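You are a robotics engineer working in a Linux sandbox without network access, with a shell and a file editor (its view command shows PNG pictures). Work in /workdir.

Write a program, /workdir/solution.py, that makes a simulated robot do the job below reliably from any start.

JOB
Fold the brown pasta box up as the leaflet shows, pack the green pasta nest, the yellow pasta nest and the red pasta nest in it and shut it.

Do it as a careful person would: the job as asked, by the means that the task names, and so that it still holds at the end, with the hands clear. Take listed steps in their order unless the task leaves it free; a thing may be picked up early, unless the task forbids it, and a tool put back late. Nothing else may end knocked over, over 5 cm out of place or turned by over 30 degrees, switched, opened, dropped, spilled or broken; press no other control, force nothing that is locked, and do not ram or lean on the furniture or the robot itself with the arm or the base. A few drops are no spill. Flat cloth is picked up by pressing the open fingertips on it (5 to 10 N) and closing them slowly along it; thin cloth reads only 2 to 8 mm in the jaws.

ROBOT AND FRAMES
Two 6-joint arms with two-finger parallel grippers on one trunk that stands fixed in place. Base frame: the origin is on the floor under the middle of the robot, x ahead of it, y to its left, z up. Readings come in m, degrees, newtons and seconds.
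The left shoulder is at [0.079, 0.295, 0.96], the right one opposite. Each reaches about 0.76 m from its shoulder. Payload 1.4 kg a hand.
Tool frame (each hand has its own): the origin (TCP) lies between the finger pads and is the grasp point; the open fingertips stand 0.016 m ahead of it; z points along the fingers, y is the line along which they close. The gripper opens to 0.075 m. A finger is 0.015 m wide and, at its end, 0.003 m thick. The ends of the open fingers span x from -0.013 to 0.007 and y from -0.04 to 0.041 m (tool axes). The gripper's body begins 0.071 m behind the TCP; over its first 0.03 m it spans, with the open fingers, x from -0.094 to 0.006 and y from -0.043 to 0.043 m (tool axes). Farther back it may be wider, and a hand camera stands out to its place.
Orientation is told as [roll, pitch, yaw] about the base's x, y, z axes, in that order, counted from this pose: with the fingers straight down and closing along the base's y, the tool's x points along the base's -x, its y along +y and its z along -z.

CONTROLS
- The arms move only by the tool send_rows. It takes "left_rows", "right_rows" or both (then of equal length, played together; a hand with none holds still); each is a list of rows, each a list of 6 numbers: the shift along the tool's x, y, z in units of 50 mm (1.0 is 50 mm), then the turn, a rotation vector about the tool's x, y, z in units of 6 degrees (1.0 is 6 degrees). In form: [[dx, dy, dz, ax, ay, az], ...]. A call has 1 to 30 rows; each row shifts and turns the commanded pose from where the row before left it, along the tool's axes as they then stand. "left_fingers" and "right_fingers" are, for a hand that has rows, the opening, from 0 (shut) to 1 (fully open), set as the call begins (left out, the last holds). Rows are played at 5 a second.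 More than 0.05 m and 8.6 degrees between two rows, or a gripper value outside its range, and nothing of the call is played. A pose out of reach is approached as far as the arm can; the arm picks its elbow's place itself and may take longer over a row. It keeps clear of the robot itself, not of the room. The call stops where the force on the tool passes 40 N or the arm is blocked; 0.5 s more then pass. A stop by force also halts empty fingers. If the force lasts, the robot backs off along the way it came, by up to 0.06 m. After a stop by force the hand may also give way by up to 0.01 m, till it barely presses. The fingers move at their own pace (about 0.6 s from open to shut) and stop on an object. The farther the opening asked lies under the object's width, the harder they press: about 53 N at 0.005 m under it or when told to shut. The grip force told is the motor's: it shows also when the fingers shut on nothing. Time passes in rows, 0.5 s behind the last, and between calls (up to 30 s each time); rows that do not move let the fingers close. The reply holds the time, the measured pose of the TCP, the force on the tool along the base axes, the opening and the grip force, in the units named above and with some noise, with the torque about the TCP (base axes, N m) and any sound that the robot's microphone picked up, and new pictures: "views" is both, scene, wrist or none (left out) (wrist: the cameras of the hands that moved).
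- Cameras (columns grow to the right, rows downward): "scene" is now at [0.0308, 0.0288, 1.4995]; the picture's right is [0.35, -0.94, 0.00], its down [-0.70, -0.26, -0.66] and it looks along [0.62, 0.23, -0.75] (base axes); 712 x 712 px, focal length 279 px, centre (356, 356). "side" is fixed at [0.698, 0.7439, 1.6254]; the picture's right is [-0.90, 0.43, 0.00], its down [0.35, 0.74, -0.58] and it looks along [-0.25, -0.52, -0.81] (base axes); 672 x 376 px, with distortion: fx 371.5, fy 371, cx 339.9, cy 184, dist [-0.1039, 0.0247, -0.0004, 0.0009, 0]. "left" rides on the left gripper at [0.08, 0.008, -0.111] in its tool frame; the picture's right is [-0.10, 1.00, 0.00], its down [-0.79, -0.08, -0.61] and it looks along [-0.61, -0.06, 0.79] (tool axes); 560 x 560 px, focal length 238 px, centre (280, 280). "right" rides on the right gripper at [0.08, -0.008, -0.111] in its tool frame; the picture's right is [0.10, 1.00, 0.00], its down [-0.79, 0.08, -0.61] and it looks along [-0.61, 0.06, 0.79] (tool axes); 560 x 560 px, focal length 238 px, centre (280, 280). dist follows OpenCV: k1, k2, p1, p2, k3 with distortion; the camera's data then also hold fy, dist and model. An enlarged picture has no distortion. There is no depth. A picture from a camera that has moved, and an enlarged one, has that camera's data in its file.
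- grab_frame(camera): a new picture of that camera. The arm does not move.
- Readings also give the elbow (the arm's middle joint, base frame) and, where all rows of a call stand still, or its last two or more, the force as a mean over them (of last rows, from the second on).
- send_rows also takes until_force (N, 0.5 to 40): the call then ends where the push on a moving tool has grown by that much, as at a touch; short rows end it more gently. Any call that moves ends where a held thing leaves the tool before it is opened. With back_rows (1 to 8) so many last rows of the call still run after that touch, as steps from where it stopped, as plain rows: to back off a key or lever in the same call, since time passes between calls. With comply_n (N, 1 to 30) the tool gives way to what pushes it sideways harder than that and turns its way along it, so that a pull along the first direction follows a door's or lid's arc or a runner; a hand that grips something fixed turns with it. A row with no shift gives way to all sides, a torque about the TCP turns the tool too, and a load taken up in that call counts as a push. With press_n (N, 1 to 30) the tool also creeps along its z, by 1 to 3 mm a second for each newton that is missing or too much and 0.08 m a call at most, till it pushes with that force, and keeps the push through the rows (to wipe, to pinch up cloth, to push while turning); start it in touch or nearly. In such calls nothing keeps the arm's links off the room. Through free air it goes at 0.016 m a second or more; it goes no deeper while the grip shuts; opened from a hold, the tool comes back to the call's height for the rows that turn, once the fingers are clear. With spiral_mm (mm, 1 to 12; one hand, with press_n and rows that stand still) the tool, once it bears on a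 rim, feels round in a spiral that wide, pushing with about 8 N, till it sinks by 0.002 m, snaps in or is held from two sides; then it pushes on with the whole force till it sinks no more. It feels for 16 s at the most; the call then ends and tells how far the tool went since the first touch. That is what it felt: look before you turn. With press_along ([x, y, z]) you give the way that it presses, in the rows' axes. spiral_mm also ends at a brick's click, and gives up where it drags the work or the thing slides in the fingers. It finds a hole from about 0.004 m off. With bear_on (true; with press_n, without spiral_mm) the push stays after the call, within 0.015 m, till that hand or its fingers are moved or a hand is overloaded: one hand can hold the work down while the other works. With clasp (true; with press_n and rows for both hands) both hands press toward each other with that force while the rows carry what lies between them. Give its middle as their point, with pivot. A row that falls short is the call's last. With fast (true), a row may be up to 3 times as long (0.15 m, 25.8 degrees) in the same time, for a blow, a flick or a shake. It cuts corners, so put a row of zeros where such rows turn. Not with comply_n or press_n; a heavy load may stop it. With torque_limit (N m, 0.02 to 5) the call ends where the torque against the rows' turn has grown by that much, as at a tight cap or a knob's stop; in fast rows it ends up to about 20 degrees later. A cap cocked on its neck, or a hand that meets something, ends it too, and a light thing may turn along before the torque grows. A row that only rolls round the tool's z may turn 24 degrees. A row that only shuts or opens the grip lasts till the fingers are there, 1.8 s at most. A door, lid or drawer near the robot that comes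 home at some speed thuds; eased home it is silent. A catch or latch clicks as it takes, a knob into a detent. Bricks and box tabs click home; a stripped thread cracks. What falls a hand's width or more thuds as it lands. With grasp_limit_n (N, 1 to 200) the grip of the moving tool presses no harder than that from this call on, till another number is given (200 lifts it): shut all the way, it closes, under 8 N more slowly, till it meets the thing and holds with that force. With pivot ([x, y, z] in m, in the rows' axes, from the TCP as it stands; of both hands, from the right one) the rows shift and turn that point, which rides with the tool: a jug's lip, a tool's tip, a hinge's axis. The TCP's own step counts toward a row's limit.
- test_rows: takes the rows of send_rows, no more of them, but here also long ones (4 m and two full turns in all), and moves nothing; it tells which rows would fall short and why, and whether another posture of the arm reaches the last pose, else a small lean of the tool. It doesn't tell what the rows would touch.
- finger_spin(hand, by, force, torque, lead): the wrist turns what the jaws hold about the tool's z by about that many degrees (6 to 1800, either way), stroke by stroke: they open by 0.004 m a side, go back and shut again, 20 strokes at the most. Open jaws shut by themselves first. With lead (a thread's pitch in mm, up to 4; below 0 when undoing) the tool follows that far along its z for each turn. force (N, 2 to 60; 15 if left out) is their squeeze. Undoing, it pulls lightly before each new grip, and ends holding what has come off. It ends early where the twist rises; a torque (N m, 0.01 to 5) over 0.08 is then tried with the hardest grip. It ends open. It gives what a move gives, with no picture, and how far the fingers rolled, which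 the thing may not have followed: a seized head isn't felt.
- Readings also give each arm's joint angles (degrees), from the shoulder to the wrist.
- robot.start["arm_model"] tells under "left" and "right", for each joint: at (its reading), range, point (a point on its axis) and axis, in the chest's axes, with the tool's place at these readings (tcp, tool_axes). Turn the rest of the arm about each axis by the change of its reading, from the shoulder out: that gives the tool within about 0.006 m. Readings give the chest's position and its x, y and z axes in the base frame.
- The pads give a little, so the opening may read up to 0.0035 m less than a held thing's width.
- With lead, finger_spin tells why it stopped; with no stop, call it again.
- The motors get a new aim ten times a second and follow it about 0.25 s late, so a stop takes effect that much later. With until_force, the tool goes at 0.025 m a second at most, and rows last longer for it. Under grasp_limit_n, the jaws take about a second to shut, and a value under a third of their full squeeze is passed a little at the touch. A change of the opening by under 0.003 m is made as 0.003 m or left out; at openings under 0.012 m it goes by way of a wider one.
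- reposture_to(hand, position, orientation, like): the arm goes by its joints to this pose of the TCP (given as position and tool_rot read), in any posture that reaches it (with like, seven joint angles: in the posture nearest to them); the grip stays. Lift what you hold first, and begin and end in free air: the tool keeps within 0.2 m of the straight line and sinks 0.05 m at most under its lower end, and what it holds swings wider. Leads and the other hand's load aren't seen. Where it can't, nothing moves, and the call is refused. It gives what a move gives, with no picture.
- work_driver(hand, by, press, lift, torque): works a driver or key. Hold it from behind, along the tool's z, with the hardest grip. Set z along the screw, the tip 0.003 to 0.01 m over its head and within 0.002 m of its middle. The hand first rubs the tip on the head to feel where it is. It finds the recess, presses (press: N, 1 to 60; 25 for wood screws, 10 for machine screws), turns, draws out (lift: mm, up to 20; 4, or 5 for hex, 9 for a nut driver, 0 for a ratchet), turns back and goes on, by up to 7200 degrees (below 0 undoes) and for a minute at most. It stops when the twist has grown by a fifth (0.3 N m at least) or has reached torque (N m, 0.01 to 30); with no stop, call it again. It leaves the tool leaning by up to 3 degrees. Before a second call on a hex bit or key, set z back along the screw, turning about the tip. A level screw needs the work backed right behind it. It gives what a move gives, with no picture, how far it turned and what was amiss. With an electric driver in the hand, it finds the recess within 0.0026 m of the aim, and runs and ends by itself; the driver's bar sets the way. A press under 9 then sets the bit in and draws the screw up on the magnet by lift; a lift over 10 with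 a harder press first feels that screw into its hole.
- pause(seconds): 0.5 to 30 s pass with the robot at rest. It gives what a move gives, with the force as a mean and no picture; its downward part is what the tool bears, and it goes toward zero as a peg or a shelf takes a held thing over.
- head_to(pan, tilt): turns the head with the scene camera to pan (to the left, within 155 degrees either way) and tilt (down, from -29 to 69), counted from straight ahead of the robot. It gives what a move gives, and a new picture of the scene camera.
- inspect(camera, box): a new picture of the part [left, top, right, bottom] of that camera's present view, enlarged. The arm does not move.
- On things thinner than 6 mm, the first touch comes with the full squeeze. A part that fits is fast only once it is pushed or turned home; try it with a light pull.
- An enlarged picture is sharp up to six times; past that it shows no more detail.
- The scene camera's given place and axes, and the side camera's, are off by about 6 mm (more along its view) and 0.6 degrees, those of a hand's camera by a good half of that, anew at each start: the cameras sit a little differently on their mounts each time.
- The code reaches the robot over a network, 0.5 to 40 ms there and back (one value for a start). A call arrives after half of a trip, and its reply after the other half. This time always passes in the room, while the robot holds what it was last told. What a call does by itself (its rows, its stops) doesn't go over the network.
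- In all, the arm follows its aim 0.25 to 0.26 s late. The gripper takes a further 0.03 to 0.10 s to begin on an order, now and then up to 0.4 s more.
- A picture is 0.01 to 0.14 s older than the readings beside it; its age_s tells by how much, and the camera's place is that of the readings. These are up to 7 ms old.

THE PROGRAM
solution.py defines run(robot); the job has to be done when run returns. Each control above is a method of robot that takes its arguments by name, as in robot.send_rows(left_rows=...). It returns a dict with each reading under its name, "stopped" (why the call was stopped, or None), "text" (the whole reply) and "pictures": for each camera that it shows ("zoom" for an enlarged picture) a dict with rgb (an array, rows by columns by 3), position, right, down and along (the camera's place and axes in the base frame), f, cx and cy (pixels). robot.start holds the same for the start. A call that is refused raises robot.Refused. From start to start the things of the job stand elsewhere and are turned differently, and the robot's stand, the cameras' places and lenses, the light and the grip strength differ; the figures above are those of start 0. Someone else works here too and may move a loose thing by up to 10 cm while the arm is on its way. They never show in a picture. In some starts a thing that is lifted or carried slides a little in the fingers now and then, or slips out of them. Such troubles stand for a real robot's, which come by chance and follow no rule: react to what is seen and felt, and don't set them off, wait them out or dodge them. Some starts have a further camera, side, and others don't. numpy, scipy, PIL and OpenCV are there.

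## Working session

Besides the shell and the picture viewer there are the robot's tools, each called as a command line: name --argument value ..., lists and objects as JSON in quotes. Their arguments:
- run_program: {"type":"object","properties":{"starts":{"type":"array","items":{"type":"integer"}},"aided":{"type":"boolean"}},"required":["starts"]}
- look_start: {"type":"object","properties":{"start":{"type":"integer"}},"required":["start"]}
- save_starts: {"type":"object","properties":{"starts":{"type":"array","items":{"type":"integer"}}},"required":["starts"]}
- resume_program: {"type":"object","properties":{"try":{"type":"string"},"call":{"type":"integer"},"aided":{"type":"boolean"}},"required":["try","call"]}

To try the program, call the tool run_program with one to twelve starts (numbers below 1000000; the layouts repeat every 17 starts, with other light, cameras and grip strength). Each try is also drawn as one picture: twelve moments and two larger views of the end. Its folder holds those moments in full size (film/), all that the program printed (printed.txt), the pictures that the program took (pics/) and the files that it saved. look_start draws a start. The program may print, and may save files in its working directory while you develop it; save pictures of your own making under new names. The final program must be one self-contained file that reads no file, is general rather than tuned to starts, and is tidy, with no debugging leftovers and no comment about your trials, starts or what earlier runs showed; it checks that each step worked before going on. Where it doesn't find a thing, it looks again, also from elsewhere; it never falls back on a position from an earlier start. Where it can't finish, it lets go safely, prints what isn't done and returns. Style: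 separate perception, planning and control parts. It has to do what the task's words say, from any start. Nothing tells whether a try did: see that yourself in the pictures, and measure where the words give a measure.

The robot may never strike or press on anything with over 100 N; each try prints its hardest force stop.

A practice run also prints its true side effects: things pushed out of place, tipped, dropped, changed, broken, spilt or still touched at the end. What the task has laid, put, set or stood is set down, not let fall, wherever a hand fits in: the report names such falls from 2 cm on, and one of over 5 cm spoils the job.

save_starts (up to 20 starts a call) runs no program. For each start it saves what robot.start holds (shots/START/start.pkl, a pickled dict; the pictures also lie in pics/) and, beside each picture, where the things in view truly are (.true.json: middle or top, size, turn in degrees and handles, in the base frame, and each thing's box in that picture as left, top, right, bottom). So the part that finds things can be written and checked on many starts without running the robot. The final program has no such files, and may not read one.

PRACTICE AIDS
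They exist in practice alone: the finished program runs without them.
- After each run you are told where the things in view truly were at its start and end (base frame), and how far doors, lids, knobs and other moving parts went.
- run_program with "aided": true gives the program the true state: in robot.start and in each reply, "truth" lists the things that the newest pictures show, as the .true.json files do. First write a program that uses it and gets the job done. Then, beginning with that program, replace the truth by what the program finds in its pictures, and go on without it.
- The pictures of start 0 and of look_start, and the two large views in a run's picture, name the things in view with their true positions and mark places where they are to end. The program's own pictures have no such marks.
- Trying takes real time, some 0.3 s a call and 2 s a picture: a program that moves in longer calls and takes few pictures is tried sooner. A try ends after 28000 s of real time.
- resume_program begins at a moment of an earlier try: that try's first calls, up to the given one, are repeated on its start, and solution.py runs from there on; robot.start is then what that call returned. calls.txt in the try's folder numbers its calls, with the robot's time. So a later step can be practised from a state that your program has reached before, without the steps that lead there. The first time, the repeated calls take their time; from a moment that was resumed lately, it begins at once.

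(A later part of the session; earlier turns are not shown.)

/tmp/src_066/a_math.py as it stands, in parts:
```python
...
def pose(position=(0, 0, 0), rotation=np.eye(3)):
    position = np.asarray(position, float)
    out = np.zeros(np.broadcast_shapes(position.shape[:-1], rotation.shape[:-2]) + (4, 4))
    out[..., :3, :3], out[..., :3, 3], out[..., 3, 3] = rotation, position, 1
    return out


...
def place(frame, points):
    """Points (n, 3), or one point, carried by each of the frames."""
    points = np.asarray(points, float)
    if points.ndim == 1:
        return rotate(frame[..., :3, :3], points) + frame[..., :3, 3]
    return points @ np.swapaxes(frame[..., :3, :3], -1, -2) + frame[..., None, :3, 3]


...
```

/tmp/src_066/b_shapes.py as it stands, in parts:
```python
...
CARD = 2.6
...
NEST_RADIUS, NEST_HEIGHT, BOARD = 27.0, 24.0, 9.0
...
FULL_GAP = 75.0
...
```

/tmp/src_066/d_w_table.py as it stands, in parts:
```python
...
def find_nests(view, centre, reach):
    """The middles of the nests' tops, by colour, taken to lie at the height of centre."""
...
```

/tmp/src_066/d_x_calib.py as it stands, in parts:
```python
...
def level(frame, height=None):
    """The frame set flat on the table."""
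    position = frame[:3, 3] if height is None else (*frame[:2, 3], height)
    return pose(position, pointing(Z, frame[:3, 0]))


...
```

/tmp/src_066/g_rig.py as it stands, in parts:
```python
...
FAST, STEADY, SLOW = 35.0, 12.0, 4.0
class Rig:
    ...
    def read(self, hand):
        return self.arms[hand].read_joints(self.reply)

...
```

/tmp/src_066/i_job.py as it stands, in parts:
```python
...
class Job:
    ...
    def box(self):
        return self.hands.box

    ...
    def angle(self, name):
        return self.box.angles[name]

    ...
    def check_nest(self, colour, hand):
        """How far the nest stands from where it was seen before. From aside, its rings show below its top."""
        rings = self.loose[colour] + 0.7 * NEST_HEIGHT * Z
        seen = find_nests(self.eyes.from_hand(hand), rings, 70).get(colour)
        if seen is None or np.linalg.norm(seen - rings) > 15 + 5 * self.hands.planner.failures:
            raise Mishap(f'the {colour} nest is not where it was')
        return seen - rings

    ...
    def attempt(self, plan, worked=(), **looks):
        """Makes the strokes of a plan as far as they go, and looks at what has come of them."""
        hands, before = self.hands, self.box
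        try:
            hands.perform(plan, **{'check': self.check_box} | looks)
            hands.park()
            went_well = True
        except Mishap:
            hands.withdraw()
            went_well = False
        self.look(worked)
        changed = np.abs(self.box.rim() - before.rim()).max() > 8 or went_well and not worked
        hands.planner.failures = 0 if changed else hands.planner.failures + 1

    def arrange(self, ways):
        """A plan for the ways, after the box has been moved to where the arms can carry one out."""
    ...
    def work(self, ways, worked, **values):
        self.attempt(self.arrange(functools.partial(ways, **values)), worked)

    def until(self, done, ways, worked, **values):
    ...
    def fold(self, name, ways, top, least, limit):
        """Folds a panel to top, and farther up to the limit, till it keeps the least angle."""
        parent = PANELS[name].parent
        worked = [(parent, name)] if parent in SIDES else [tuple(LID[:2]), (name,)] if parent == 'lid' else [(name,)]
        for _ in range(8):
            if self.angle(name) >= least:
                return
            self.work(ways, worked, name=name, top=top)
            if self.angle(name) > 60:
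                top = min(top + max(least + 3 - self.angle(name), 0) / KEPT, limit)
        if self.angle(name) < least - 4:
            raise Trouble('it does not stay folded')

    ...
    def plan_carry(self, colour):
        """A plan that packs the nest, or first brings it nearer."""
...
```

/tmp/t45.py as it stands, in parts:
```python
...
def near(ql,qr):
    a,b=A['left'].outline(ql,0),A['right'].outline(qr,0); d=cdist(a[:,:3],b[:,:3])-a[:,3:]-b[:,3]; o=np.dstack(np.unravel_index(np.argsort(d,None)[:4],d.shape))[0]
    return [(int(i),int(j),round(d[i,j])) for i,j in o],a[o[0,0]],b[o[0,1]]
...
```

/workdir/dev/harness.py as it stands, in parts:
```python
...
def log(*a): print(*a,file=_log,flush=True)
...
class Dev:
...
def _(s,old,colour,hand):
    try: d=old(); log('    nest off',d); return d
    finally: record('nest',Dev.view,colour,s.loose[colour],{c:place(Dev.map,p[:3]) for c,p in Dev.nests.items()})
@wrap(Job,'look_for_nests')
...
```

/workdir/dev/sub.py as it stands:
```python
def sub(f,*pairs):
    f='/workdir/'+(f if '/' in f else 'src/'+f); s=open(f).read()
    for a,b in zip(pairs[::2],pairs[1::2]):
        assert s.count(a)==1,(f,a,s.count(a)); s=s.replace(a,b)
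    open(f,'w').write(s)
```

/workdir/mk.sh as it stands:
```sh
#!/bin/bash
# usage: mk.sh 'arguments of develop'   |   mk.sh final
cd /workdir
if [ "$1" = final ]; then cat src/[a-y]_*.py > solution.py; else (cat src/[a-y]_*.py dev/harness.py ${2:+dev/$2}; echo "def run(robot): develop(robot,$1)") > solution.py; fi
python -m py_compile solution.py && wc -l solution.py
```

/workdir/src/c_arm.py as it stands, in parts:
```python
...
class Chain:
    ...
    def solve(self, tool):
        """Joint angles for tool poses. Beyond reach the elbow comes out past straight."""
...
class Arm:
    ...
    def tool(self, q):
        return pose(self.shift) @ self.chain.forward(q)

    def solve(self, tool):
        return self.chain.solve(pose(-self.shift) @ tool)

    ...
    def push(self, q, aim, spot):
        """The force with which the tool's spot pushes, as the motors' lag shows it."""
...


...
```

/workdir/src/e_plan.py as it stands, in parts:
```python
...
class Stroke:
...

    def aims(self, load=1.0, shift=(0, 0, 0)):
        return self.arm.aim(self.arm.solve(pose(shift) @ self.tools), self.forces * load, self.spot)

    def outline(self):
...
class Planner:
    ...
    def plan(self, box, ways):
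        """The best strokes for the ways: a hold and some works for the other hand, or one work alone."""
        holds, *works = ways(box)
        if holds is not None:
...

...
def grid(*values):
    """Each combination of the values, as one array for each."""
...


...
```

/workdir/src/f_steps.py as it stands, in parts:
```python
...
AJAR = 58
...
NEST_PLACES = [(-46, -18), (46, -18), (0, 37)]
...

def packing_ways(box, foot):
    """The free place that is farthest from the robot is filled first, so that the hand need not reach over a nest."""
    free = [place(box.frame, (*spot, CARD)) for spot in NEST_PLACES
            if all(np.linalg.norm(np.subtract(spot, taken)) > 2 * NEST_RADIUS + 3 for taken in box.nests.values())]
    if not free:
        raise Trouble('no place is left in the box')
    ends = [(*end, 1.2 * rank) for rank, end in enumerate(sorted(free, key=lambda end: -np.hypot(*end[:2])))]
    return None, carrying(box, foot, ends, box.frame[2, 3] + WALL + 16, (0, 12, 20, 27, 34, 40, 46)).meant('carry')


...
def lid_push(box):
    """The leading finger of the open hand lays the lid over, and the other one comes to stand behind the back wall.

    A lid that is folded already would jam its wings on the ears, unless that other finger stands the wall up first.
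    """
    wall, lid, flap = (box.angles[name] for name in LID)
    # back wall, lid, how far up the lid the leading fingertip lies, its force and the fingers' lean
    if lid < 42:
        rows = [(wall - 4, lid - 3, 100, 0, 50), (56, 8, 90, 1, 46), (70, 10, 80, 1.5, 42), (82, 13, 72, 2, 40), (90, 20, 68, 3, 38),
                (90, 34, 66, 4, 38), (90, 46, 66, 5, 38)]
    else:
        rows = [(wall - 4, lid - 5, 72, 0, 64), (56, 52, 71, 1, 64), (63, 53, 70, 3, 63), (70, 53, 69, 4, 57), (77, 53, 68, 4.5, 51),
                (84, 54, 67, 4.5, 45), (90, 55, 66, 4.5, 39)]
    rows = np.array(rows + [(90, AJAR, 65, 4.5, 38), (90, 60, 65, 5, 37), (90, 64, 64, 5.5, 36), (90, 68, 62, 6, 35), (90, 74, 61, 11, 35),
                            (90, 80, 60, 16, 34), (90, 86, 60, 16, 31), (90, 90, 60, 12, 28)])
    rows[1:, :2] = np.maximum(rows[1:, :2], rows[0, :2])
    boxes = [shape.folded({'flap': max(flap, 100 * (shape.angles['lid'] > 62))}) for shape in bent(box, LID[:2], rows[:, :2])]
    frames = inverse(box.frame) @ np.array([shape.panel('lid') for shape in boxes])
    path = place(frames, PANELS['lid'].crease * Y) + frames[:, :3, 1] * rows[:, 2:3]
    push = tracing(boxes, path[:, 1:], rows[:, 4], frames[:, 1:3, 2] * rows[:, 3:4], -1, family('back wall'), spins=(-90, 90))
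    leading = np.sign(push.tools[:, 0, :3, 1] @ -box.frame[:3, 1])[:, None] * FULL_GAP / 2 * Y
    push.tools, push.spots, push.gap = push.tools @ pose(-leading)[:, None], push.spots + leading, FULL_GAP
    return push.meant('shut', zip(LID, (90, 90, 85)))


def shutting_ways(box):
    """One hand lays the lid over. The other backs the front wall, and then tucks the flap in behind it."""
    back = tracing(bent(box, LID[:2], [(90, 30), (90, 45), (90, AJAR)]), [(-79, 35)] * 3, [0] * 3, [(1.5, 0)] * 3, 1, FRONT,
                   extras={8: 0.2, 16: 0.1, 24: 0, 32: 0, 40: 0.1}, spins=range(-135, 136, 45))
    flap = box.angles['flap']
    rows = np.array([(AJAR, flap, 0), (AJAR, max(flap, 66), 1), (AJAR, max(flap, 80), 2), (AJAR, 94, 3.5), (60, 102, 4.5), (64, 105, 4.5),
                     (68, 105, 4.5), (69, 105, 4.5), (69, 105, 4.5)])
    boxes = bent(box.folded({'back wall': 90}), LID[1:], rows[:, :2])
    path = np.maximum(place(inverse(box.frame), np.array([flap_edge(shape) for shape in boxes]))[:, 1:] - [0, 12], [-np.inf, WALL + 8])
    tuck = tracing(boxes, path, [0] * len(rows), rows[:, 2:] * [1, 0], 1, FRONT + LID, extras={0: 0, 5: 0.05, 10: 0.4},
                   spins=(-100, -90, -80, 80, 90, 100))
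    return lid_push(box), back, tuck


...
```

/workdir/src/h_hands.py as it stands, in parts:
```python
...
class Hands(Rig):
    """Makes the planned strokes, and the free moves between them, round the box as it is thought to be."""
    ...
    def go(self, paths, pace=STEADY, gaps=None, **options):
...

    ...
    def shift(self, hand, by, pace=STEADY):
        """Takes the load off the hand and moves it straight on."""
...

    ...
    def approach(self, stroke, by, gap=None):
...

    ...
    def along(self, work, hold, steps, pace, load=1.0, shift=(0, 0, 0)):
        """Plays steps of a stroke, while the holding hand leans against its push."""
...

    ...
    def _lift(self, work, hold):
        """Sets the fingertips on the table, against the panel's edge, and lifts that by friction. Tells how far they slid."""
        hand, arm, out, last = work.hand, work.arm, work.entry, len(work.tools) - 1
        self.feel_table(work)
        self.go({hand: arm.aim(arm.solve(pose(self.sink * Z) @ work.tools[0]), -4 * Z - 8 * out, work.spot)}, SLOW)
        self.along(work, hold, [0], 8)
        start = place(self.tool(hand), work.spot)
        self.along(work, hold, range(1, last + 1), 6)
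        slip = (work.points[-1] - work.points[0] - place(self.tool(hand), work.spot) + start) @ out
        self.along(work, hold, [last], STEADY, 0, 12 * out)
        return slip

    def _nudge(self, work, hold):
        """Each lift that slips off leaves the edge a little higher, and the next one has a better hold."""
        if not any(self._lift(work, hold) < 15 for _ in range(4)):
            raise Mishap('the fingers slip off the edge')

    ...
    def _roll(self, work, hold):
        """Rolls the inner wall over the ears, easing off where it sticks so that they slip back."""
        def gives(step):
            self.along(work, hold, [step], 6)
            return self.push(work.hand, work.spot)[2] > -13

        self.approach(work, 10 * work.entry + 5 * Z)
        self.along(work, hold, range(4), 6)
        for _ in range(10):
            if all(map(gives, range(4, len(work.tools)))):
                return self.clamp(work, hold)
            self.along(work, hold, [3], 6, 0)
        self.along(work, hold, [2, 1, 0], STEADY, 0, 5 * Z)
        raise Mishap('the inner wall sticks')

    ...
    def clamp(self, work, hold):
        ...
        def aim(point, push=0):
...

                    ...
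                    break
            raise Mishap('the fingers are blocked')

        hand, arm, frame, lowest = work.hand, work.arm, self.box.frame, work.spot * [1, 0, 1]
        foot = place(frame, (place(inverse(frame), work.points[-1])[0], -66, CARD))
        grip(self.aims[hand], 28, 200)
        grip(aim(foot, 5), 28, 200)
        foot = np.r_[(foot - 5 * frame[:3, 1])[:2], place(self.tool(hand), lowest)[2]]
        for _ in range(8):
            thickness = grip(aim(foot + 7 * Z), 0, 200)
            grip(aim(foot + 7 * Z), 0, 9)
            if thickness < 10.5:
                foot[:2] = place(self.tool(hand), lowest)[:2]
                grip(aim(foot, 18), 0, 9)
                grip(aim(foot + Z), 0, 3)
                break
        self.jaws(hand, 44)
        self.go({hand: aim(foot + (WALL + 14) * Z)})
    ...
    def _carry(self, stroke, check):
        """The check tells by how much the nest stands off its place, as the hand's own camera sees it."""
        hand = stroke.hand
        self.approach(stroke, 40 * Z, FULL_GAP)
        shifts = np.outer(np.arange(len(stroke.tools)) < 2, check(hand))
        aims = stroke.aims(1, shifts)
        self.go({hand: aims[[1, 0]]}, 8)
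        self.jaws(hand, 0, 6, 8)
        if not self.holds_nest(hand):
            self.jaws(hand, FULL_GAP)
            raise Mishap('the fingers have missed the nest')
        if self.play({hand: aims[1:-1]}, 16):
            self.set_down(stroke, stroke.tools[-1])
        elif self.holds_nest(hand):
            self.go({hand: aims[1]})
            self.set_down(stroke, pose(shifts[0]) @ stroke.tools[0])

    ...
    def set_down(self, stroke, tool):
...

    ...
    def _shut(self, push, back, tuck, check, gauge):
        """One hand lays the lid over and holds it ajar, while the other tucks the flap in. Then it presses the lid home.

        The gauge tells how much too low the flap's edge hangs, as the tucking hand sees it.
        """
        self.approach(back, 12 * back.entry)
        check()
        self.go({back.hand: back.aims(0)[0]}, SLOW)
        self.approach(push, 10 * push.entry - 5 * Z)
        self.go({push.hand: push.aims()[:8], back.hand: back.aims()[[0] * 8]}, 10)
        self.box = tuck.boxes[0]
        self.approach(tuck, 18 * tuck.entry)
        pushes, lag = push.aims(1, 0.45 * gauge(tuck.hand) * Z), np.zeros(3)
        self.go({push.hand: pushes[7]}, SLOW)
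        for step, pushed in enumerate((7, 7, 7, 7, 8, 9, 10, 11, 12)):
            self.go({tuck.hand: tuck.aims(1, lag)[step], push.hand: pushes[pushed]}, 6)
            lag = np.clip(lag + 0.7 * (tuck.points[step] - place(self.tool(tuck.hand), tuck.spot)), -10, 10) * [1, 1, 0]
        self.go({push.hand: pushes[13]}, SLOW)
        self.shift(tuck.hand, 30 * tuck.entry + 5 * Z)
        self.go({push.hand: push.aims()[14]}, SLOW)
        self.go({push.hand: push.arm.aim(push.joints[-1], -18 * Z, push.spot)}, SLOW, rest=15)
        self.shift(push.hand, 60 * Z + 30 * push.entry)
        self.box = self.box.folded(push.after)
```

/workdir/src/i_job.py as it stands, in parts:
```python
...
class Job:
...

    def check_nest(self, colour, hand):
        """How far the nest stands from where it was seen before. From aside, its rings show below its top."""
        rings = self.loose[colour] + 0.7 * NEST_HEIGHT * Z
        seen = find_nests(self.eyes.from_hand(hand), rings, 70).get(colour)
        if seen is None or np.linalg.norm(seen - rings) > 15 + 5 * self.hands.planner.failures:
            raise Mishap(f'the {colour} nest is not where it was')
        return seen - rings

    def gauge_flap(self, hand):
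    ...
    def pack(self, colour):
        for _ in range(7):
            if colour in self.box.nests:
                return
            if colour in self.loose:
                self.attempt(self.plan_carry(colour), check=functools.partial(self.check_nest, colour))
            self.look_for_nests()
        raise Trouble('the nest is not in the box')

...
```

```bash
cd /workdir; cat > /tmp/e4.py <<'EOF'
exec(open('/workdir/dev/sub.py').read())
sub('e_plan.py', """    def aims(self, load=1.0, shift=(0, 0, 0)):
        return self.arm.aim(self.arm.solve(pose(shift) @ self.tools), self.forces * load, self.spot)
""", """    def aims(self, load=1.0, shift=(0, 0, 0), extra=(0, 0, 0)):
        return self.arm.aim(self.arm.solve(pose(shift) @ self.tools), self.forces * load + extra, self.spot)
""")
sub('h_hands.py', '''        """The check tells by how much the nest stands off its place, as the hand's own camera sees it."""
        hand = stroke.hand
        self.approach(stroke, 40 * Z, FULL_GAP)
        shifts = np.outer(np.arange(len(stroke.tools)) < 2, check(hand))
        aims = stroke.aims(1, shifts)
''', '''        hand, aims = stroke.hand, stroke.aims()
        self.approach(stroke, 40 * Z, FULL_GAP)
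        check()
''', "self.set_down(stroke, pose(shifts[0]) @ stroke.tools[0])", "self.set_down(stroke, stroke.tools[0])",
'''        The gauge tells how much too low the flap's edge hangs, as the tucking hand sees it.
        """
''', '''        The gauge tells how much too low the flap's edge hangs, as the tucking hand sees it.
        Where the flap comes down on the wall top, the lid is eased and the flap is pushed deeper.
        """
        def both(step, pushed, deeper=0):
            goal = -deeper * tuck.entry
            self.go({tuck.hand: tuck.aims(1, goal + lag)[step], push.hand: push.aims(1, level, -0.7 * tuck.forces[step])[pushed]}, 6)
            lag[:] = np.clip(lag + 0.7 * (tuck.points[step] + goal - place(self.tool(tuck.hand), tuck.spot)), -10, 10)

''',
'''        pushes, lag = push.aims(1, 0.45 * gauge(tuck.hand) * Z), np.zeros(3)
        self.go({push.hand: pushes[7]}, SLOW)
        for step, pushed in enumerate((7, 7, 7, 7, 8, 9, 10, 11, 12)):
            self.go({tuck.hand: tuck.aims(1, lag)[step], push.hand: pushes[pushed]}, 6)
            lag = np.clip(lag + 0.7 * (tuck.points[step] - place(self.tool(tuck.hand), tuck.spot)), -10, 10) * [1, 1, 0]
        self.go({push.hand: pushes[13]}, SLOW)
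        self.shift(tuck.hand, 30 * tuck.entry + 5 * Z)
        self.go({push.hand: push.aims()[14]}, SLOW)
''', '''        level, lag = 0.45 * gauge(tuck.hand) * Z, np.zeros(3)
        self.go({push.hand: push.aims(1, level)[7]}, SLOW)
        for step, pushed in enumerate((7, 7, 7, 7, 8, 9)):
            both(step, pushed)
        for deeper in (0, 5, 10):
            for pushed in (10, 10, 11, 12):
                both(6, pushed, deeper)
            if place(self.tool(push.hand), push.spot)[2] < push.points[12, 2] + level[2]:
                break
        self.shift(tuck.hand, 30 * tuck.entry + 5 * Z)
        self.go({push.hand: push.aims()[13:]}, SLOW)
''')
sub('i_job.py', '''    def check_nest(self, colour, hand):
        """How far the nest stands from where it was seen before. From aside, its rings show below its top."""
''', '''    def check_nest(self, colour, hand):
        """Makes sure that the nest stands where it was seen before. From aside, its rings show below its top."""
''', "> 15 + 5 * self.hands.planner.failures:", "> 19 + 5 * self.hands.planner.failures:",
"""        return seen - rings
""", "",
"""                self.attempt(self.plan_carry(colour), check=functools.partial(self.check_nest, colour))
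""", """                plan = self.plan_carry(colour)
                self.attempt(plan, check=functools.partial(self.check_nest, colour, plan[0].hand))
""")
sub('f_steps.py', '''def packing_ways(box, foot):
    """The free place that is farthest from the robot is filled first, so that the hand need not reach over a nest."""
    free = [place(box.frame, (*spot, CARD)) for spot in NEST_PLACES
            if all(np.linalg.norm(np.subtract(spot, taken)) > 2 * NEST_RADIUS + 3 for taken in box.nests.values())]
    if not free:
''', '''def free_places(box):
    """The nests' places that are not taken, shifted away from nests that stand too near."""
    spots = np.transpose(grid(range(-52, 53, 2), range(-30, 42)))
    room = cdist(spots, [*box.nests.values(), (0, 999)]).min(1) - 2 * NEST_RADIUS
    for wanted in NEST_PLACES:
        away = np.linalg.norm(spots - wanted, axis=1)
        best = np.argmin(away + 3 * np.maximum(13 - room, 0) + 999 * (away > 25))
        if room[best] > 2:
            yield place(box.frame, (*spots[best], CARD))


def packing_ways(box, foot):
    """The free place that is farthest from the robot is filled first, so that the hand need not reach over a nest."""
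    free = list(free_places(box))
    if not free:
''',
"""    if lid < 42:
        rows = [(wall - 4, lid - 3, 100, 0, 50)""", """    closing = [(90, AJAR, 65, 4.5, 38), (90, 60, 65, 5, 37), (90, 64, 64, 5.5, 36), (90, 68, 62, 6, 35), (90, 74, 61, 11, 35),
               (90, 80, 60, 16, 34), (90, 86, 60, 12, 31), (90, 90, 60, 10, 28)]
    if wall + lid > 150:
        rows, closing = [(86, 68, 62, 0, 38)] * 7, closing[3:4] * 3 + closing[3:]
    elif lid < 30:
        rows = [(wall - 4, lid - 3, 100, 0, 50)""",
"""    rows = np.array(rows + [(90, AJAR, 65, 4.5, 38), (90, 60, 65, 5, 37), (90, 64, 64, 5.5, 36), (90, 68, 62, 6, 35), (90, 74, 61, 11, 35),
                            (90, 80, 60, 16, 34), (90, 86, 60, 16, 31), (90, 90, 60, 12, 28)])
""", """    rows = np.array(rows + closing)
""",
"""(AJAR, 94, 3.5), (60, 102, 4.5), (64, 105, 4.5),
                     (68, 105, 4.5), (69, 105, 4.5), (69, 105, 4.5)])
""", """(AJAR, 94, 3.5), (60, 103, 4.5), (64, 108, 5),
                     (68, 110, 5.5)])
""")
sub('../dev/harness.py', "    try: d=old(); log('    nest off',d); return d\n", "    try: old(); log('    nest off',find_nests(Dev.view,s.loose[colour]+0.7*NEST_HEIGHT*Z,70)[colour]-s.loose[colour])\n")
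EOF
python /tmp/e4.py; ./mk.sh 'truth="big"'
cat > /workdir/w.sh <<'EOF'
#!/bin/bash
# w.sh RUN : one line per step (plans made, mishaps, repairs, end angles)
python - "$@" <<'P'
import sys,re,glob
for d in sorted(sum((glob.glob(f'/workdir/runs/{a}') for a in sys.argv[1:]),[])):
    out=[]; print('#',d.split('/')[-1])
    for l in open(d+'/log.txt'):
        s=l.strip()
        if l.startswith('=='): out.append(' |'+s.split()[1]+':')
        elif s.startswith('PLAN'): out.append(' '+'+'.join(m[:2] for m in re.findall(r'(\w+):[lr]',s) if m!='hold'))
        elif s.startswith('MISHAP'): out.append('!('+s[7:45]+')')
        elif s.startswith(('REPAIR','LOST','TROUBLE','CRASH','DONE')): out.append(' <'+s[:60]+'>')
        elif s.startswith('STOP') and 'left the tool' not in s: out.append('*')
        elif s.startswith('LOOK'):
            b=re.search(r'\[(.*?)\]',s).group(1); big=[x for x in b.split() if abs(float(x.split('=')[1]))>7]
            if big: out.append('['+','.join(big)+']')
    print(''.join(out))
P
EOF
chmod +x w.sh; ./w.sh '067*'
```

```text
2496 solution.py
# 067_start20
 |0: |1: nu+pu+se |2: nu nu nu lu lu nu lu pu+se |3: pu+se |4: lu pu+se |5: pu+se |6: lu pu+se |7: lu nu+pu lu ho lu lu ro |8: nu pu la |9: lu nu+pu+se |10: nu+pu+se |11: pu |12: lu se |13: ca |14: ca |15: <TROUBLE no place is left in the box>
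# 067_start21
 |0: |1: nu+pu+se |2: nu nu nu lu pu+se |3: pu+se |4: lu pu+se |5: pu+se |6: pu+se |7: nu+pu lu ho lu lu ro |8: nu pu la |9: lu nu+pu+se |10: nu+pu+se |11: pu |12: lu se |13: ca |14: ca!(the yellow nest is not where it was) ca |15: <TROUBLE no place is left in the box>
# 067_start25
 |0: |1: nu+pu+se |2: nu+pu+se |3: pu+se |4: lu pu+se |5: lu pu+se |6: pu lu se se |7: lu nu+pu ho ro |8: lu nu pu la |9: lu nu+pu+se |10: nu+pu+se |11: pu |12: se |13: ca |14: ca |15: ca |16: lu sh <DONE t=1130 cpu=196>
# 067_start32
 |0: |1: nu+pu+se |2: nu nu nu lu pu+se |3: pu+se |4: lu pu+se |5: pu+se |6: pu+se |7: nu+pu lu ho lu lu ro ro |8: nu pu la |9: lu nu+pu+se!(the fingers slip off the edge) se |10: nu+pu+se |11: pu |12: lu se |13: ca |14: ca |15: ca |16: lu sh sh*!(stopped in row 4 (left hand): the forc) sh <TROUBLE the arms cannot get at it>Traceback (most recent call last):
  File "/tmp/e4.py", line 95, in <module>
    sub('../dev/harness.py', "    try: d=old(); log('    nest off',d); return d\n", "    try: old(); log('    nest off',find_nests(Dev.view,s.loose[colour]+0.7*NEST_HEIGHT*Z,70)[colour]-s.loose[colour])\n")
    ~~~^^^^^^^^^^^^^^^^^^^^^^^^^^^^^^^^^^^^^^^^^^^^^^^^^^^^^^^^^^^^^^^^^^^^^^^^^^^^^^^^^^^^^^^^^^^^^^^^^^^^^^^^^^^^^^^^^^^^^^^^^^^^^^^^^^^^^^^^^^^^^^^^^^^^^^^^^^^^^^^^^^^^^^^^^^^^^^^^^^^^^^^^^^^^^^^^^^^^^^^
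  File "<string>", line 2, in sub
FileNotFoundError: [Errno 2] No such file or directory: '/workdir/../dev/harness.py'
```

```bash
cd /workdir; cat dev/sub.py; sed -i "s|    try: d=old(); log('    nest off',d); return d|    try: old(); log('    nest off',find_nests(Dev.view,s.loose[colour]+0.7*NEST_HEIGHT*Z,70)[colour]-s.loose[colour])|" dev/harness.py; ./mk.sh 'truth="big"'; awk '/== 2/,/== 3/' runs/067_start20/log.txt | grep "PLAN\|R=" | grep -v LOOK | cut -c1-120 | head -34; echo; awk '/== 9/,/== 10/' runs/067_start32/log.txt | awk '/nudge/,0' | cut -c1-120 | grep -v check | head -40
```

```text
def sub(f,*pairs):
    f='/workdir/'+(f if '/' in f else 'src/'+f); s=open(f).read()
    for a,b in zip(pairs[::2],pairs[1::2]):
        assert s.count(a)==1,(f,a,s.count(a)); s=s.replace(a,b)
    open(f,'w').write(s)
2496 solution.py
  PLAN hold:r2.1 z(32,56,-77)x(3,-8,-5) nudge:l0.2 z(24,0,-97)x(-0,-10,-0)
     . 72 l 146,18,13 F-26,4,10 R16 | r -21,-1,3 F10,-4,-18 R28 || R=16
     . 73 l 141,19,21 F-0,0,1 R7 | r -22,-1,1 F-5,-4,-17 R26 || R=4
  PLAN hold:r2.6 z(-1,48,-87)x(7,-6,-3) nudge:l0.9 z(24,-0,-97)x(-0,-10,-0)
     . 87 l 145,-5,15 F-25,3,7 R19 | r -51,-46,1 F12,-3,-19 R28 || R=22 @487,182,1
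     . 88 l 145,-6,21 F1,-0,1 R2 | r -53,-46,0 F-1,-2,-18 R25 || R=8
  PLAN hold:r2.7 z(32,55,-77)x(3,-8,-5) nudge:l0.4 z(24,-0,-97)x(-0,-10,-0)
     . 101 l 144,-1,17 F-24,3,6 R19 | r -20,-0,2 F10,-3,-18 R30 || R=29
     . 102 l 146,-0,22 F1,-0,1 R11 | r -21,-2,-1 F-3,-3,-17 R27 || R=11
  PLAN lug:l0.3 z(0,-16,-99)x(0,10,-2) 529,142 30
  PLAN lug:l0.0 z(0,0,-100)x(-0,10,0) 491,145 15
  PLAN hold:r1.9 z(28,7,-96)x(-2,10,-0) nudge:l1.0 z(24,0,-97)x(-0,-10,-0)
     . 138 l 142,-3,16 F-23,3,7 R19 | r -55,-3,0 F13,-1,-21 R23 || R=31
     . 139 l 144,-2,20 F-1,1,2 R6 | r -56,-2,-1 F-1,-2,-19 R27 || R=13
  PLAN lug:l0.1 z(0,-16,-99)x(0,10,-2) 422,187 1
  PLAN hold:r0.4 z(25,14,-96)x(5,-9,-0) push:l0.9 z(-0,-41,-91)x(-0,-9,4) set:l0.2 z(-0,-21,-98)x(-0,-10,2)
     . 164 l 103,-2,39 F-8,2,-1 R10 | r -25,-46,1 F4,-2,-21 R25 || R=82
     . 165 l 144,-2,11 F-1,1,1 R11 | r -24,-46,1 F-1,-1,-21 R24 || R=40
     . 168 l 73,-3,21 F-5,2,-2 R10 | r -25,-46,0 F2,-2,-21 R25 || R=136 rf=-2 rb=-2
     . 170 l 120,-5,28 F-0,2,3 R9 | r -24,-46,1 F-1,-1,-21 R25 || R=78 rf=-1 rb=-1

  PLAN hold:l0.3 z(-48,2,-87)x(-6,-7,3) nudge:r1.0 z(-17,0,-98)x(0,-10,-0) push:r0.0 z(28,-0,-96)x(0,-10,0) set:r0.0 z(1
     . 422 l 21,193,2 F0,1,-21 R21 || @602,94,62 tilt7
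     nudge
     . 424 r -140,209,2 F-1,-0,-9 R13 || 
     . 425 r -130,210,2 F7,-0,-3 R8 || 
     . 426 r -134,211,2 F17,-1,-5 R21 | l 19,195,1 F-10,1,-20 R24 || 
     . 427 r -45,208,31 F-3,1,3 R6 | l 16,195,0 F-9,2,-17 R23 || D=2 lw=7 @601,92,62
     . 428 r -135,208,18 F-1,0,5 R8 | l 18,194,2 F3,2,-19 R19 || 
     nudge
     . 430 r -138,209,1 F-1,0,-9 R15 || 
     . 431 r -133,211,2 F8,-0,-3 R9 || lw=6
     . 432 r -136,211,3 F18,-0,-6 R6 | l 16,195,0 F-7,2,-17 R24 || 
     . 433 r -115,210,34 F15,-2,-8 R16 | l 17,195,0 F-9,2,-18 R23 || lw=63
     . 434 r -136,209,19 F-0,1,3 R9 | l 19,194,2 F3,1,-21 R19 || lw=30
     nudge
     . 436 r -140,210,2 F-1,-0,-9 R15 || 
     . 437 r -134,211,2 F7,-0,-3 R7 || 
     . 438 r -131,212,10 F17,-2,-11 R10 | l 16,195,1 F-8,2,-18 R22 || lw=43
     . 439 r -70,209,25 F5,0,1 R9 | l 16,195,1 F-9,2,-17 R24 || lw=133
     . 440 r -137,211,17 F-1,1,5 R5 | l 18,194,1 F3,2,-20 R20 || lw=67
     nudge
     . 442 r -138,212,2 F-1,-0,-10 R17 || 
     . 443 r -108,210,2 F2,0,-2 R8 || lw=87
     . 444 r -93,212,2 F7,-0,-3 R6 | l 16,195,1 F-8,2,-18 R22 || lw=107
     . 445 r -65,209,27 F3,0,1 R9 | l 15,195,1 F-8,3,-16 R23 || lw=138
     . 446 r -136,210,17 F-1,1,5 R6 | l 17,194,1 F3,1,-20 R18 || lw=71
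  MISHAP the fingers slip off the edge
  withdraw
     . 447 l 33,197,48 F1,1,2 R2 || B=5 D=3 @601,91,62
     . 448 r -134,211,72 F-2,1,3 R1 || 
  LOOK #452 t=1012 q=0.36 l4/0.11 r9/0.17 @601,91,62 err 0.0,-1.0,-0.4 [D=-3] cpu 2: L=89 R=89 lf=89 rf=89 lb=92 rb=90 F
  PLAN hold:l0.3 z(-29,1,-96)x(-7,-7,2) set:r0.1 z(14,0,-99)x(0,-10,0)
     . 455 l 21,229,1 F1,-0,-19 R23 || @600,92,62 tilt7
     set
     . 457 r -115,211,23 F-2,-0,2 R6 | l 20,229,1 F1,-0,-20 R23 || 
     . 458 r -61,209,8 F1,-0,-8 R12 | l 21,230,1 F0,0,-20 R22 || lw=172
     . 460 r -102,210,25 F-1,1,3 R7 | l 21,229,1 F1,0,-21 R24 || lw=101
     . 461 l 21,229,30 F1,1,2 R2 || lw=100 @601,91,62
  LOOK #466 t=1047 q=0.38 l5/0.34 r9/0.35 @601,91,62 err -0.1,-0.5,-0.4 [] cpu 3: L=89 R=89 lf=89 rf=89 lb=94 rb=90 F=89
== 10 the right wing t=1047
```

```bash
cd /workdir; awk '/== 7/,/== 8/' runs/067_start32/log.txt | awk '/roll:/,0' | sed 's/ | l[^|]*||/ ||/' | cut -c1-110 | grep -v check | head -64; for s in 20 21 25; do awk '/== 7/,/== 8/' runs/067_start$s/log.txt | awk '/roll:/,0' | sed 's/ | l[^|]*||/ ||/' | cut -c1-110 | grep -v check | sed -n '4p'; awk '/== 7/,/== 8/' runs/067_start$s/log.txt | awk '/roll:/,0' | wc -l; done
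```

```text
  PLAN hold:l0.0 z(-5,-7,-100)x(-10,-2,1) roll:r0.0 z(16,0,-99)x(-10,0,-2)
     . 297 l 2,102,2 F0,-0,-14 R12 || 
     roll
     . 299 r -3,-57,60 F0,5,-4 R14 g62 || L=75 R=78 lf=114 rf=110 F=94 T=57 I=2
     . 300 r -2,-54,58 F0,7,-10 R13 g62 || L=79 R=80 lf=118 rf=116 T=65 I=3
     . 301 r -2,-53,56 F2,9,-16 R21 g62 || L=80 R=81 lf=119 rf=118 T=69
     . 302 r -1,-49,60 F1,4,-3 R6 g62 || lf=114 rf=112 F=93 T=67
     . 303 r -2,-47,57 F1,5,-9 R15 g62 || L=82 R=82 lf=116 rf=114 T=68 I=8
     . 304 r -2,-47,56 F1,6,-15 R20 g62 || L=83 R=84 lf=117 T=71 I=9
     . 305 r -2,-47,58 F1,3,-1 R5 g62 || L=82 lf=113 rf=109 F=92 I=5
     . 306 r -2,-46,57 F0,4,-8 R12 g62 || L=84 lf=114 T=72 I=9
     . 307 r -2,-45,55 F1,6,-14 R16 g62 || L=86 R=86 lf=115 rf=110 F=91 T=74 I=12
     . 308 r -2,-45,57 F0,2,0 R3 g62 || L=85 R=88 lf=106 rf=93 T=75 I=5
     . 309 r -2,-45,52 F1,3,-5 R11 g62 || L=88 T=81 I=8
     . 310 r -2,-45,46 F0,2,-7 R12 g62 || L=92 R=90 lf=102 T=91 I=12
     . 311 r -2,-44,46 F1,5,-12 R16 g62 || I=14
     . 312 r -2,-45,44 F1,5,-15 R21 g62 || lf=101 I=17
     . 313 r -2,-43,58 F1,1,0 R4 g62 || L=87 R=88 lf=95 rf=90 F=90 T=72 I=8
     . 314 r -1,-41,52 F1,2,-5 R10 g62 || L=88 R=89 T=80 I=10
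     . 315 r -2,-40,44 F1,2,-5 R5 g62 || L=90 R=90 lf=94 T=93 I=12
     . 316 r -2,-38,36 F1,1,-4 R9 g62 || lf=93 T=97 I=18
     . 317 r -2,-38,29 F1,-0,-3 R11 g62 || lf=92 F=91 T=98 I=28
     . 318 r -1,-38,24 F1,-1,-2 R10 g62 || lf=91 I=33
   STOP 319 stopped in row 3 (right hand): the held thing left the tool; the commanded pose is now the
     . 319 r -2,-34,24 F0,0,0 R1 g27 || lf=90 F=90 I=49
     . 320 r -2,-35,23 F-0,-4,-0 R4 g29 || T=97
     . 321 r -2,-33,3 F0,-0,-5 R11 g27 || I=60
     . 322 r -2,-41,4 F0,-1,4 R6 g8 || L=88 R=88 T=69 I=111 tilt1
     . 323 r -2,-41,4 F0,-1,4 R5 g8 || B=1
     . 324 r -2,-43,2 F-1,3,-16 R23 g8 || T=70 I=110
     . 325 r -2,-42,3 F-1,-1,1 R9 g8 || T=71
     . 326 r -2,-42,4 F-0,1,-1 R7 g43 || T=70 I=109
     . 327 r -3,-44,60 F0,-0,2 R5 g43 || I=108
     . 328 r -3,-45,61 F-0,-0,2 R7 || 
     . 329 r -4,-45,51 F1,2,-7 R12 || 
     . 330 r -5,-46,51 F-0,3,-16 R24 || 
     . 331 r -6,-47,45 F-0,4,-21 R29 || 
     . 332 r -6,-48,75 F0,-0,0 R11 || 
     . 333 l -2,99,10 F0,1,6 R4 || 
  resync ['0.6,-0.3,0.4,-0.8,1.0,0.8', '0.3,-0.1,-0.4,0.5,0.8,0.6'] > ['0.3,-0.1,0.1,-0.3,0.6,0.4', '0.3,-0.1,
  LOOK #339 t=742 q=0.41 l4/0.37 r6/0.33 @442,94,2 err -0.2,-0.2,0.2 [] cpu 4: L=88 R=88 lf=89 rf=89 lb=95 rb=
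  PLAN hold:l0.0 z(-5,-7,-100)x(-10,-2,1) roll:r0.0 z(16,0,-99)x(-10,0,-2)
     . 342 l -1,100,1 F-0,1,-12 R17 || 
     roll
     . 344 r 0,-49,58 F-1,0,-2 R9 g62 || I=107
     . 345 r -0,-41,47 F-0,0,-0 R1 g62 || 
     . 346 r -4,-43,37 F-0,-0,0 R9 g62 || 
     . 347 r -4,-44,29 F-0,-0,-0 R7 g62 || I=106
     . 348 r -6,-48,21 F-0,-0,1 R11 g62 || 
     . 349 r -5,-50,16 F1,0,2 R8 g62 || 
     . 350 r -5,-50,17 F0,-1,1 R9 g28 || 
     . 351 r -2,-40,3 F1,3,-7 R11 g27 || 
     . 352 r -1,-42,5 F1,-0,3 R3 g8 || T=69 I=111 B=1 @443,96,2 tilt1
     . 353 r -0,-42,6 F0,0,2 R4 g9 || B=2
     . 354 r -1,-42,3 F-1,3,-16 R23 g9 || T=73 I=107
     . 355 r -1,-42,3 F0,-0,0 R3 g9 || 
     . 356 r -2,-46,4 F0,1,-0 R5 g44 || T=74 I=105
     . 357 r 0,-45,63 F-0,0,0 R5 g44 || T=75 I=104
     . 358 r 1,-43,67 F-0,1,-2 R9 || 
     . 359 r -2,-45,52 F0,2,-7 R12 || L=89 R=89 T=76 I=102
   !! heard: click, click
     . 360 r -1,-44,51 F-0,3,-16 R24 || T=81 I=98
     . 361 r -1,-44,82 F-0,-0,-1 R12 || 
     . 362 l -2,99,12 F0,0,2 R2 || 
     . 353 r -5,-55,59 F-0,4,-3 R9 g62 || R=77 lf=113 rf=109 F=94 T=54 I=2
40
     . 292 r 3,-53,60 F0,3,-3 R4 g62 || L=76 lf=110 rf=108 F=92 T=58 I=4
36
     . 261 r 1,-60,58 F1,6,-0 R9 g61 || R=78 lf=112 rf=111 F=94 T=57 I=2
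39
```

```bash
cd /workdir; cat > /tmp/e5.py <<'EOF'
exec(open('/workdir/dev/sub.py').read())
sub('h_hands.py', '''and lifts that by friction. Tells how far they slid."""''', '''and lifts that by friction. Tells whether they held."""''',
'''        slip = (work.points[-1] - work.points[0] - place(self.tool(hand), work.spot) + start) @ out
        self.along(work, hold, [last], STEADY, 0, 12 * out)
        return slip
''', '''        short = work.points[-1] - work.points[0] - place(self.tool(hand), work.spot) + start
        held = short @ out < 15 or self.push(hand, work.spot) @ out < work.forces[-1] @ out / 2
        if held and short[2] > 3:
            self.along(work, hold, [last], SLOW, 1, min(short[2], 10) * Z)
        self.along(work, hold, [last], STEADY, 0, 12 * out)
        return held
''', "if not any(self._lift(work, hold) < 15 for _ in range(4)):", "if not any(self._lift(work, hold) for _ in range(4)):")
sub('i_job.py', '''        """Makes the strokes of a plan as far as they go, and looks at what has come of them."""''',
'''        """Makes the strokes of a plan as far as they go, and looks at what has come of them. Tells whether all were made."""''',
'''        hands.planner.failures = 0 if changed else hands.planner.failures + 1
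''', '''        hands.planner.failures = 0 if changed else hands.planner.failures + 1
        return went_well
''',
'''        self.attempt(self.arrange(functools.partial(ways, **values)), worked)
''', '''        """Tells in what manner the last stroke was made, if all went well."""
        plan = self.arrange(functools.partial(ways, **values))
        return self.attempt(plan, worked) and plan[-1].manner
''',
'''            self.work(ways, worked, name=name, top=top)
            if self.angle(name) > 60:
''', '''            if self.work(ways, worked, name=name, top=top) == 'set' and self.angle(name) > 60:
''', '''        for _ in range(8):
            if self.angle(name) >= least:''', '''        for _ in range(10):
            if self.angle(name) >= least:''')
EOF
python /tmp/e5.py
cat > dev/xs.py <<'EOF'
def bench(j,off=(0,0,0),weak=0):
    """shut with a wrong box pose for the tucking hand on the first try"""
    old=Hands._shut; n=[0]
    def shut(s,push,back,tuck,**k):
        n[0]+=1
        if n[0]==1:
            d=s.box.frame[:3,:3]@np.array(off,float); tuck.tools=pose(d)@tuck.tools; tuck.points=tuck.points+d
            if weak: tuck.forces=tuck.forces*0.3
        return old(s,push,back,tuck,**k)
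    Hands._shut=shut; j.shut()
EOF
./mk.sh 'truth="big",resume="/workdir/runs/067_start32/ck/581.pkl",first=99,extra=bench' xs.py; A='first=0' timeout 300 python dev/dry.py 15; grep -n "^581\|^ *581" runs/067_start32/calls.txt | cut -c1-100
```

```text
2511 solution.py
15 calls 362 real 65: [16 shutting the lid] DONE t=844 cpu=65; 
581:581 1291.9 s inspect
```

resume_program --try "067_start32" --call 581 --aided true

```text
start 32: the program ran to its end; ended at 1341 s after 26 calls; force stops 0; side effects: none; picture: runs/068_start32/film.png
truly, at the start (base frame, m): brown pasta box middle [0.476, 0.171, 0.751], turned 0.0 degrees; green pasta nest middle [0.41, -0.125, 0.771], turned -90.0 degrees; brown pasta box inside top [0.476, 0.173, 0.753], turned 0.0 degrees; yellow pasta nest middle [0.5, -0.125, 0.771], turned -40.0 degrees; red pasta nest middle [0.59, -0.125, 0.771], turned 10.0 degrees; brown pasta box left front ear middle [0.36, 0.069, 0.751], turned to -0.0 degrees (shut 90.0, open 0.0); brown pasta box left side middle [0.36, 0.171, 0.751], turned to 0.0 degrees (shut 90.0, open 0.0); brown pasta box left back ear middle [0.361, 0.271, 0.751], turned to 0.0 degrees (shut 90.0, open 0.0); brown pasta box front wall middle [0.476, 0.07, 0.751], turned to -0.0 degrees (shut 90.0, open 0.0); brown pasta box wall top middle [0.476, 0.043, 0.751], turned to -0.0 degrees (shut 90.0, open 0.0); brown pasta box inner wall middle [0.476, 0.016, 0.751], turned to 0.0 degrees (shut 90.0, open 0.0); brown pasta box back wall middle [0.476, 0.272, 0.751], turned to -0.0 degrees (shut 90.0, open 0.0); brown pasta box left lid wing middle [0.371, 0.371, 0.751], turned to 0.0 degrees (shut 90.0, open 0.0); pasta board middle [0.5, -0.125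, 0.754], turned -90.0 degrees; brown pasta box right front ear middle [0.592, 0.069, 0.751], turned to -0.0 degrees (shut 90.0, open 0.0); brown pasta box right side middle [0.592, 0.171, 0.751], turned to 0.0 degrees (shut 90.0, open 0.0)
truly, at the end (base frame, m): brown pasta box middle [0.497, 0.09, 0.751], turned 43.0 degrees; green pasta nest middle [0.536, 0.111, 0.765], turned -88.0 degrees; brown pasta box inside top [0.495, 0.092, 0.753], turned 43.0 degrees; yellow pasta nest middle [0.473, 0.045, 0.765], turned -58.0 degrees; red pasta nest middle [0.467, 0.116, 0.765], turned -5.0 degrees; brown pasta box right back ear middle [0.494, 0.188, 0.776], turned to 89.6 degrees (shut 90.0, open 0.0); brown pasta box back wall middle [0.444, 0.147, 0.776], turned to 88.6 degrees (shut 90.0, open 0.0); brown pasta box left back ear middle [0.399, 0.1, 0.776], turned to 89.5 degrees (shut 90.0, open 0.0); brown pasta box lid middle [0.492, 0.095, 0.796], turned to 94.0 degrees (shut 90.0, open 0.0); brown pasta box right lid wing middle [0.557, 0.152, 0.778], turned to 93.3 degrees (shut 90.0, open 0.0); pasta board middle [0.5, -0.125, 0.754], turned -90.0 degrees; brown pasta box right side middle [0.564, 0.153, 0.776], turned to 89.6 degrees (shut 90.0, open 0.0)
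truly, parts that move: brown pasta box left front ear turns from 90 (shut) to 0 (open) degrees: -0 at the start, -0 to 135.8 on the way, 89.6 at the end; brown pasta box left side turns from 90 (shut) to 0 (open) degrees: 0 at the start, 0 to 129.9 on the way, 89.4 at the end; brown pasta box left back ear turns from 90 (shut) to 0 (open) degrees: 0 at the start, 0 to 164.2 on the way, 89.5 at the end; brown pasta box front wall turns from 90 (shut) to 0 (open) degrees: -0 at the start, -0 to 94.2 on the way, 89.5 at the end; brown pasta box wall top turns from 90 (shut) to 0 (open) degrees: -0 at the start, -0 to 98.5 on the way, 82.1 at the end; brown pasta box inner wall turns from 90 (shut) to 0 (open) degrees: 0 at the start, -0.8 to 111 on the way, 98.2 at the end; brown pasta box back wall turns from 90 (shut) to 0 (open) degrees: -0 at the start, -0 to 90.6 on the way, 88.6 at the end; brown pasta box left lid wing turns from 90 (shut) to 0 (open) degrees: 0 at the start, 0 to 172 on the way, 99.4 at the end
```

```bash
cd /workdir; cut -c1-135 runs/068_start32/log.txt | grep -v "check\|resync"; ./mk.sh 'truth="big",resume="/workdir/runs/067_start32/ck/581.pkl",first=99,extra=lambda j:bench(j,(0,-26,0),1)' xs.py
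```

```text
  PLAN shut:l0.1 z(0,-77,-64)x(-10,-0,0) hold:r0.9 z(59,33,-74)x(-6,8,-1) hold:r0.6 z(59,7,-81)x(-8,1,-6)
     shut
     . 584 r -10,-81,27 F-1,2,-2 R10 || L=89 R=89 lf=90 rf=90 lb=95 rb=90 F=90 T=81 I=98 B=42 D=7 P=46 lw=100 rw=94 @496,84,46
     . 586 l -4,23,86 F0,1,-2 R6 g75 | r -9,-78,29 F-2,2,-1 R5 || B=90 D=56 @496,85,46
    lid plan -85,116 seen -86,114 true -84,119 q=0.27
     . 589 l -5,22,85 F1,4,-0 R4 g74 || lb=94 D=57
     . 590 r -10,-87,95 F-3,0,3 R9 | l -5,22,85 F1,5,0 R4 g74 || 
     . 591 r -5,-85,92 F-1,2,1 R10 | l -4,22,84 F1,2,1 R9 g74 || P=53
     . 592 r -5,-79,81 F-1,4,1 R7 | l -4,22,85 F1,1,-0 R4 g74 || P=72
     . 593 r -7,-64,73 F-4,5,6 R11 | l -4,23,85 F1,-1,-1 R5 g74 || D=56 P=97 @497,85,47
     . 594 r -7,-62,71 F0,6,1 R11 | l -4,22,85 F0,-5,-5 R12 g74 || B=91 P=102 @498,85,47
     . 595 r -6,-67,62 F1,8,0 R9 | l -4,21,81 F0,-7,-6 R14 g74 || B=88 D=63 P=96
     . 596 r -5,-70,54 F-2,10,4 R14 | l -4,21,76 F0,-7,-7 R16 g74 || B=85 D=70 P=91
     . 597 r -3,-69,55 F-3,10,5 R16 | l -4,22,76 F1,-7,-7 R17 g74 || lb=91 D=71 @497,84,45
     . 598 r -2,-65,52 F-6,8,8 R12 | l -3,15,63 F1,-5,-7 R10 g74 || lb=89 rb=89 B=86 D=82 P=93 @490,89,43
     . 599 r -4,-66,53 F-4,8,6 R10 | l -3,14,59 F1,-6,-16 R18 g75 || B=87 D=86 P=91
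     . 600 r -7,-99,55 F-2,-0,0 R8 || rb=90 B=88 D=94 P=85 rw=93 @489,90,43
     . 601 l -2,11,49 F-0,-1,-12 R12 g75 || lb=91 T=82 B=90 D=92 P=87
     . 602 l -2,9,49 F1,1,-18 R24 g75 || rb=91 B=91
     . 603 l -5,39,107 F1,4,5 R5 g74 || lb=90 rb=90 B=89 D=94 P=84 lw=99 @490,89,43
  LOOK #607 t=1340 q=0.43 l3/0.42 r9/0.37 @489,89,43 err -0.6,0.3,-0.3 [lb=5] cpu 3: L=90 R=90 lf=89 rf=89 lb=90 rb=90 F=89 T=75 I=97 B
DONE t=1340 cpu=6
2511 solution.py
```

resume_program --try "067_start32" --call 581 --aided true

```text
start 32: the program ran to its end; ended at 1509 s after 136 calls; force stops 3, the hardest at 44 N; side effects: none; picture: runs/069_start32/film.png
truly, at the start (base frame, m): brown pasta box middle [0.476, 0.171, 0.751], turned 0.0 degrees; green pasta nest middle [0.41, -0.125, 0.771], turned -90.0 degrees; brown pasta box inside top [0.476, 0.173, 0.753], turned 0.0 degrees; yellow pasta nest middle [0.5, -0.125, 0.771], turned -40.0 degrees; red pasta nest middle [0.59, -0.125, 0.771], turned 10.0 degrees; brown pasta box left front ear middle [0.36, 0.069, 0.751], turned to -0.0 degrees (shut 90.0, open 0.0); brown pasta box left side middle [0.36, 0.171, 0.751], turned to 0.0 degrees (shut 90.0, open 0.0); brown pasta box left back ear middle [0.361, 0.271, 0.751], turned to 0.0 degrees (shut 90.0, open 0.0); brown pasta box front wall middle [0.476, 0.07, 0.751], turned to -0.0 degrees (shut 90.0, open 0.0); brown pasta box wall top middle [0.476, 0.043, 0.751], turned to -0.0 degrees (shut 90.0, open 0.0); brown pasta box inner wall middle [0.476, 0.016, 0.751], turned to 0.0 degrees (shut 90.0, open 0.0); brown pasta box back wall middle [0.476, 0.272, 0.751], turned to -0.0 degrees (shut 90.0, open 0.0); brown pasta box left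 lid wing middle [0.371, 0.371, 0.751], turned to 0.0 degrees (shut 90.0, open 0.0); pasta board middle [0.5, -0.125, 0.754], turned -90.0 degrees; brown pasta box right front ear middle [0.592, 0.069, 0.751], turned to -0.0 degrees (shut 90.0, open 0.0); brown pasta box right side middle [0.592, 0.171, 0.751], turned to 0.0 degrees (shut 90.0, open 0.0)
truly, at the end (base frame, m): brown pasta box middle [0.554, 0.046, 0.751], turned 39.0 degrees; green pasta nest middle [0.595, 0.065, 0.765], turned -92.0 degrees; brown pasta box inside top [0.553, 0.048, 0.753], turned 39.0 degrees; yellow pasta nest middle [0.526, 0.001, 0.765], turned -62.0 degrees; red pasta nest middle [0.524, 0.074, 0.765], turned -8.0 degrees; brown pasta box lid flap middle [0.519, 0.091, 0.93], turned to 76.8 degrees (shut 90.0, open 0.0); brown pasta box lid middle [0.497, 0.118, 0.86], turned to 49.9 degrees (shut 90.0, open 0.0); brown pasta box right lid wing middle [0.578, 0.158, 0.859], turned to 84.7 degrees (shut 90.0, open 0.0); brown pasta box left lid wing middle [0.443, 0.051, 0.859], turned to 100.1 degrees (shut 90.0, open 0.0); pasta board middle [0.5, -0.153, 0.754], turned -98.0 degrees; brown pasta box back wall middle [0.497, 0.118, 0.771], turned to 52.2 degrees (shut 90.0, open 0.0); brown pasta box right back ear middle [0.559, 0.144, 0.776], turned to 89.4 degrees (shut 90.0, open 0.0); brown pasta box left back ear middle [0.459, 0.061, 0.776], turned to 94.9 degrees (shut 90.0, open 0.0)
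truly, parts that move: brown pasta box left front ear turns from 90 (shut) to 0 (open) degrees: -0 at the start, -0 to 90 on the way, 89.6 at the end; brown pasta box left side turns from 90 (shut) to 0 (open) degrees: 0 at the start, 0 to 89.4 on the way, 89.3 at the end; brown pasta box left back ear turns from 90 (shut) to 0 (open) degrees: 0 at the start, 0 to 117.1 on the way, 94.9 at the end; brown pasta box front wall turns from 90 (shut) to 0 (open) degrees: -0 at the start, -0 to 90.5 on the way, 89.5 at the end; brown pasta box wall top turns from 90 (shut) to 0 (open) degrees: -0 at the start, -0 to 81.1 on the way, 80.8 at the end; brown pasta box inner wall turns from 90 (shut) to 0 (open) degrees: 0 at the start, 0 to 99.4 on the way, 98.2 at the end; brown pasta box back wall turns from 90 (shut) to 0 (open) degrees: -0 at the start, -0 to 90.8 on the way, 52.2 at the end; brown pasta box left lid wing turns from 90 (shut) to 0 (open) degrees: 0 at the start, 0 to 100.2 on the way, 100.1 at the end
```

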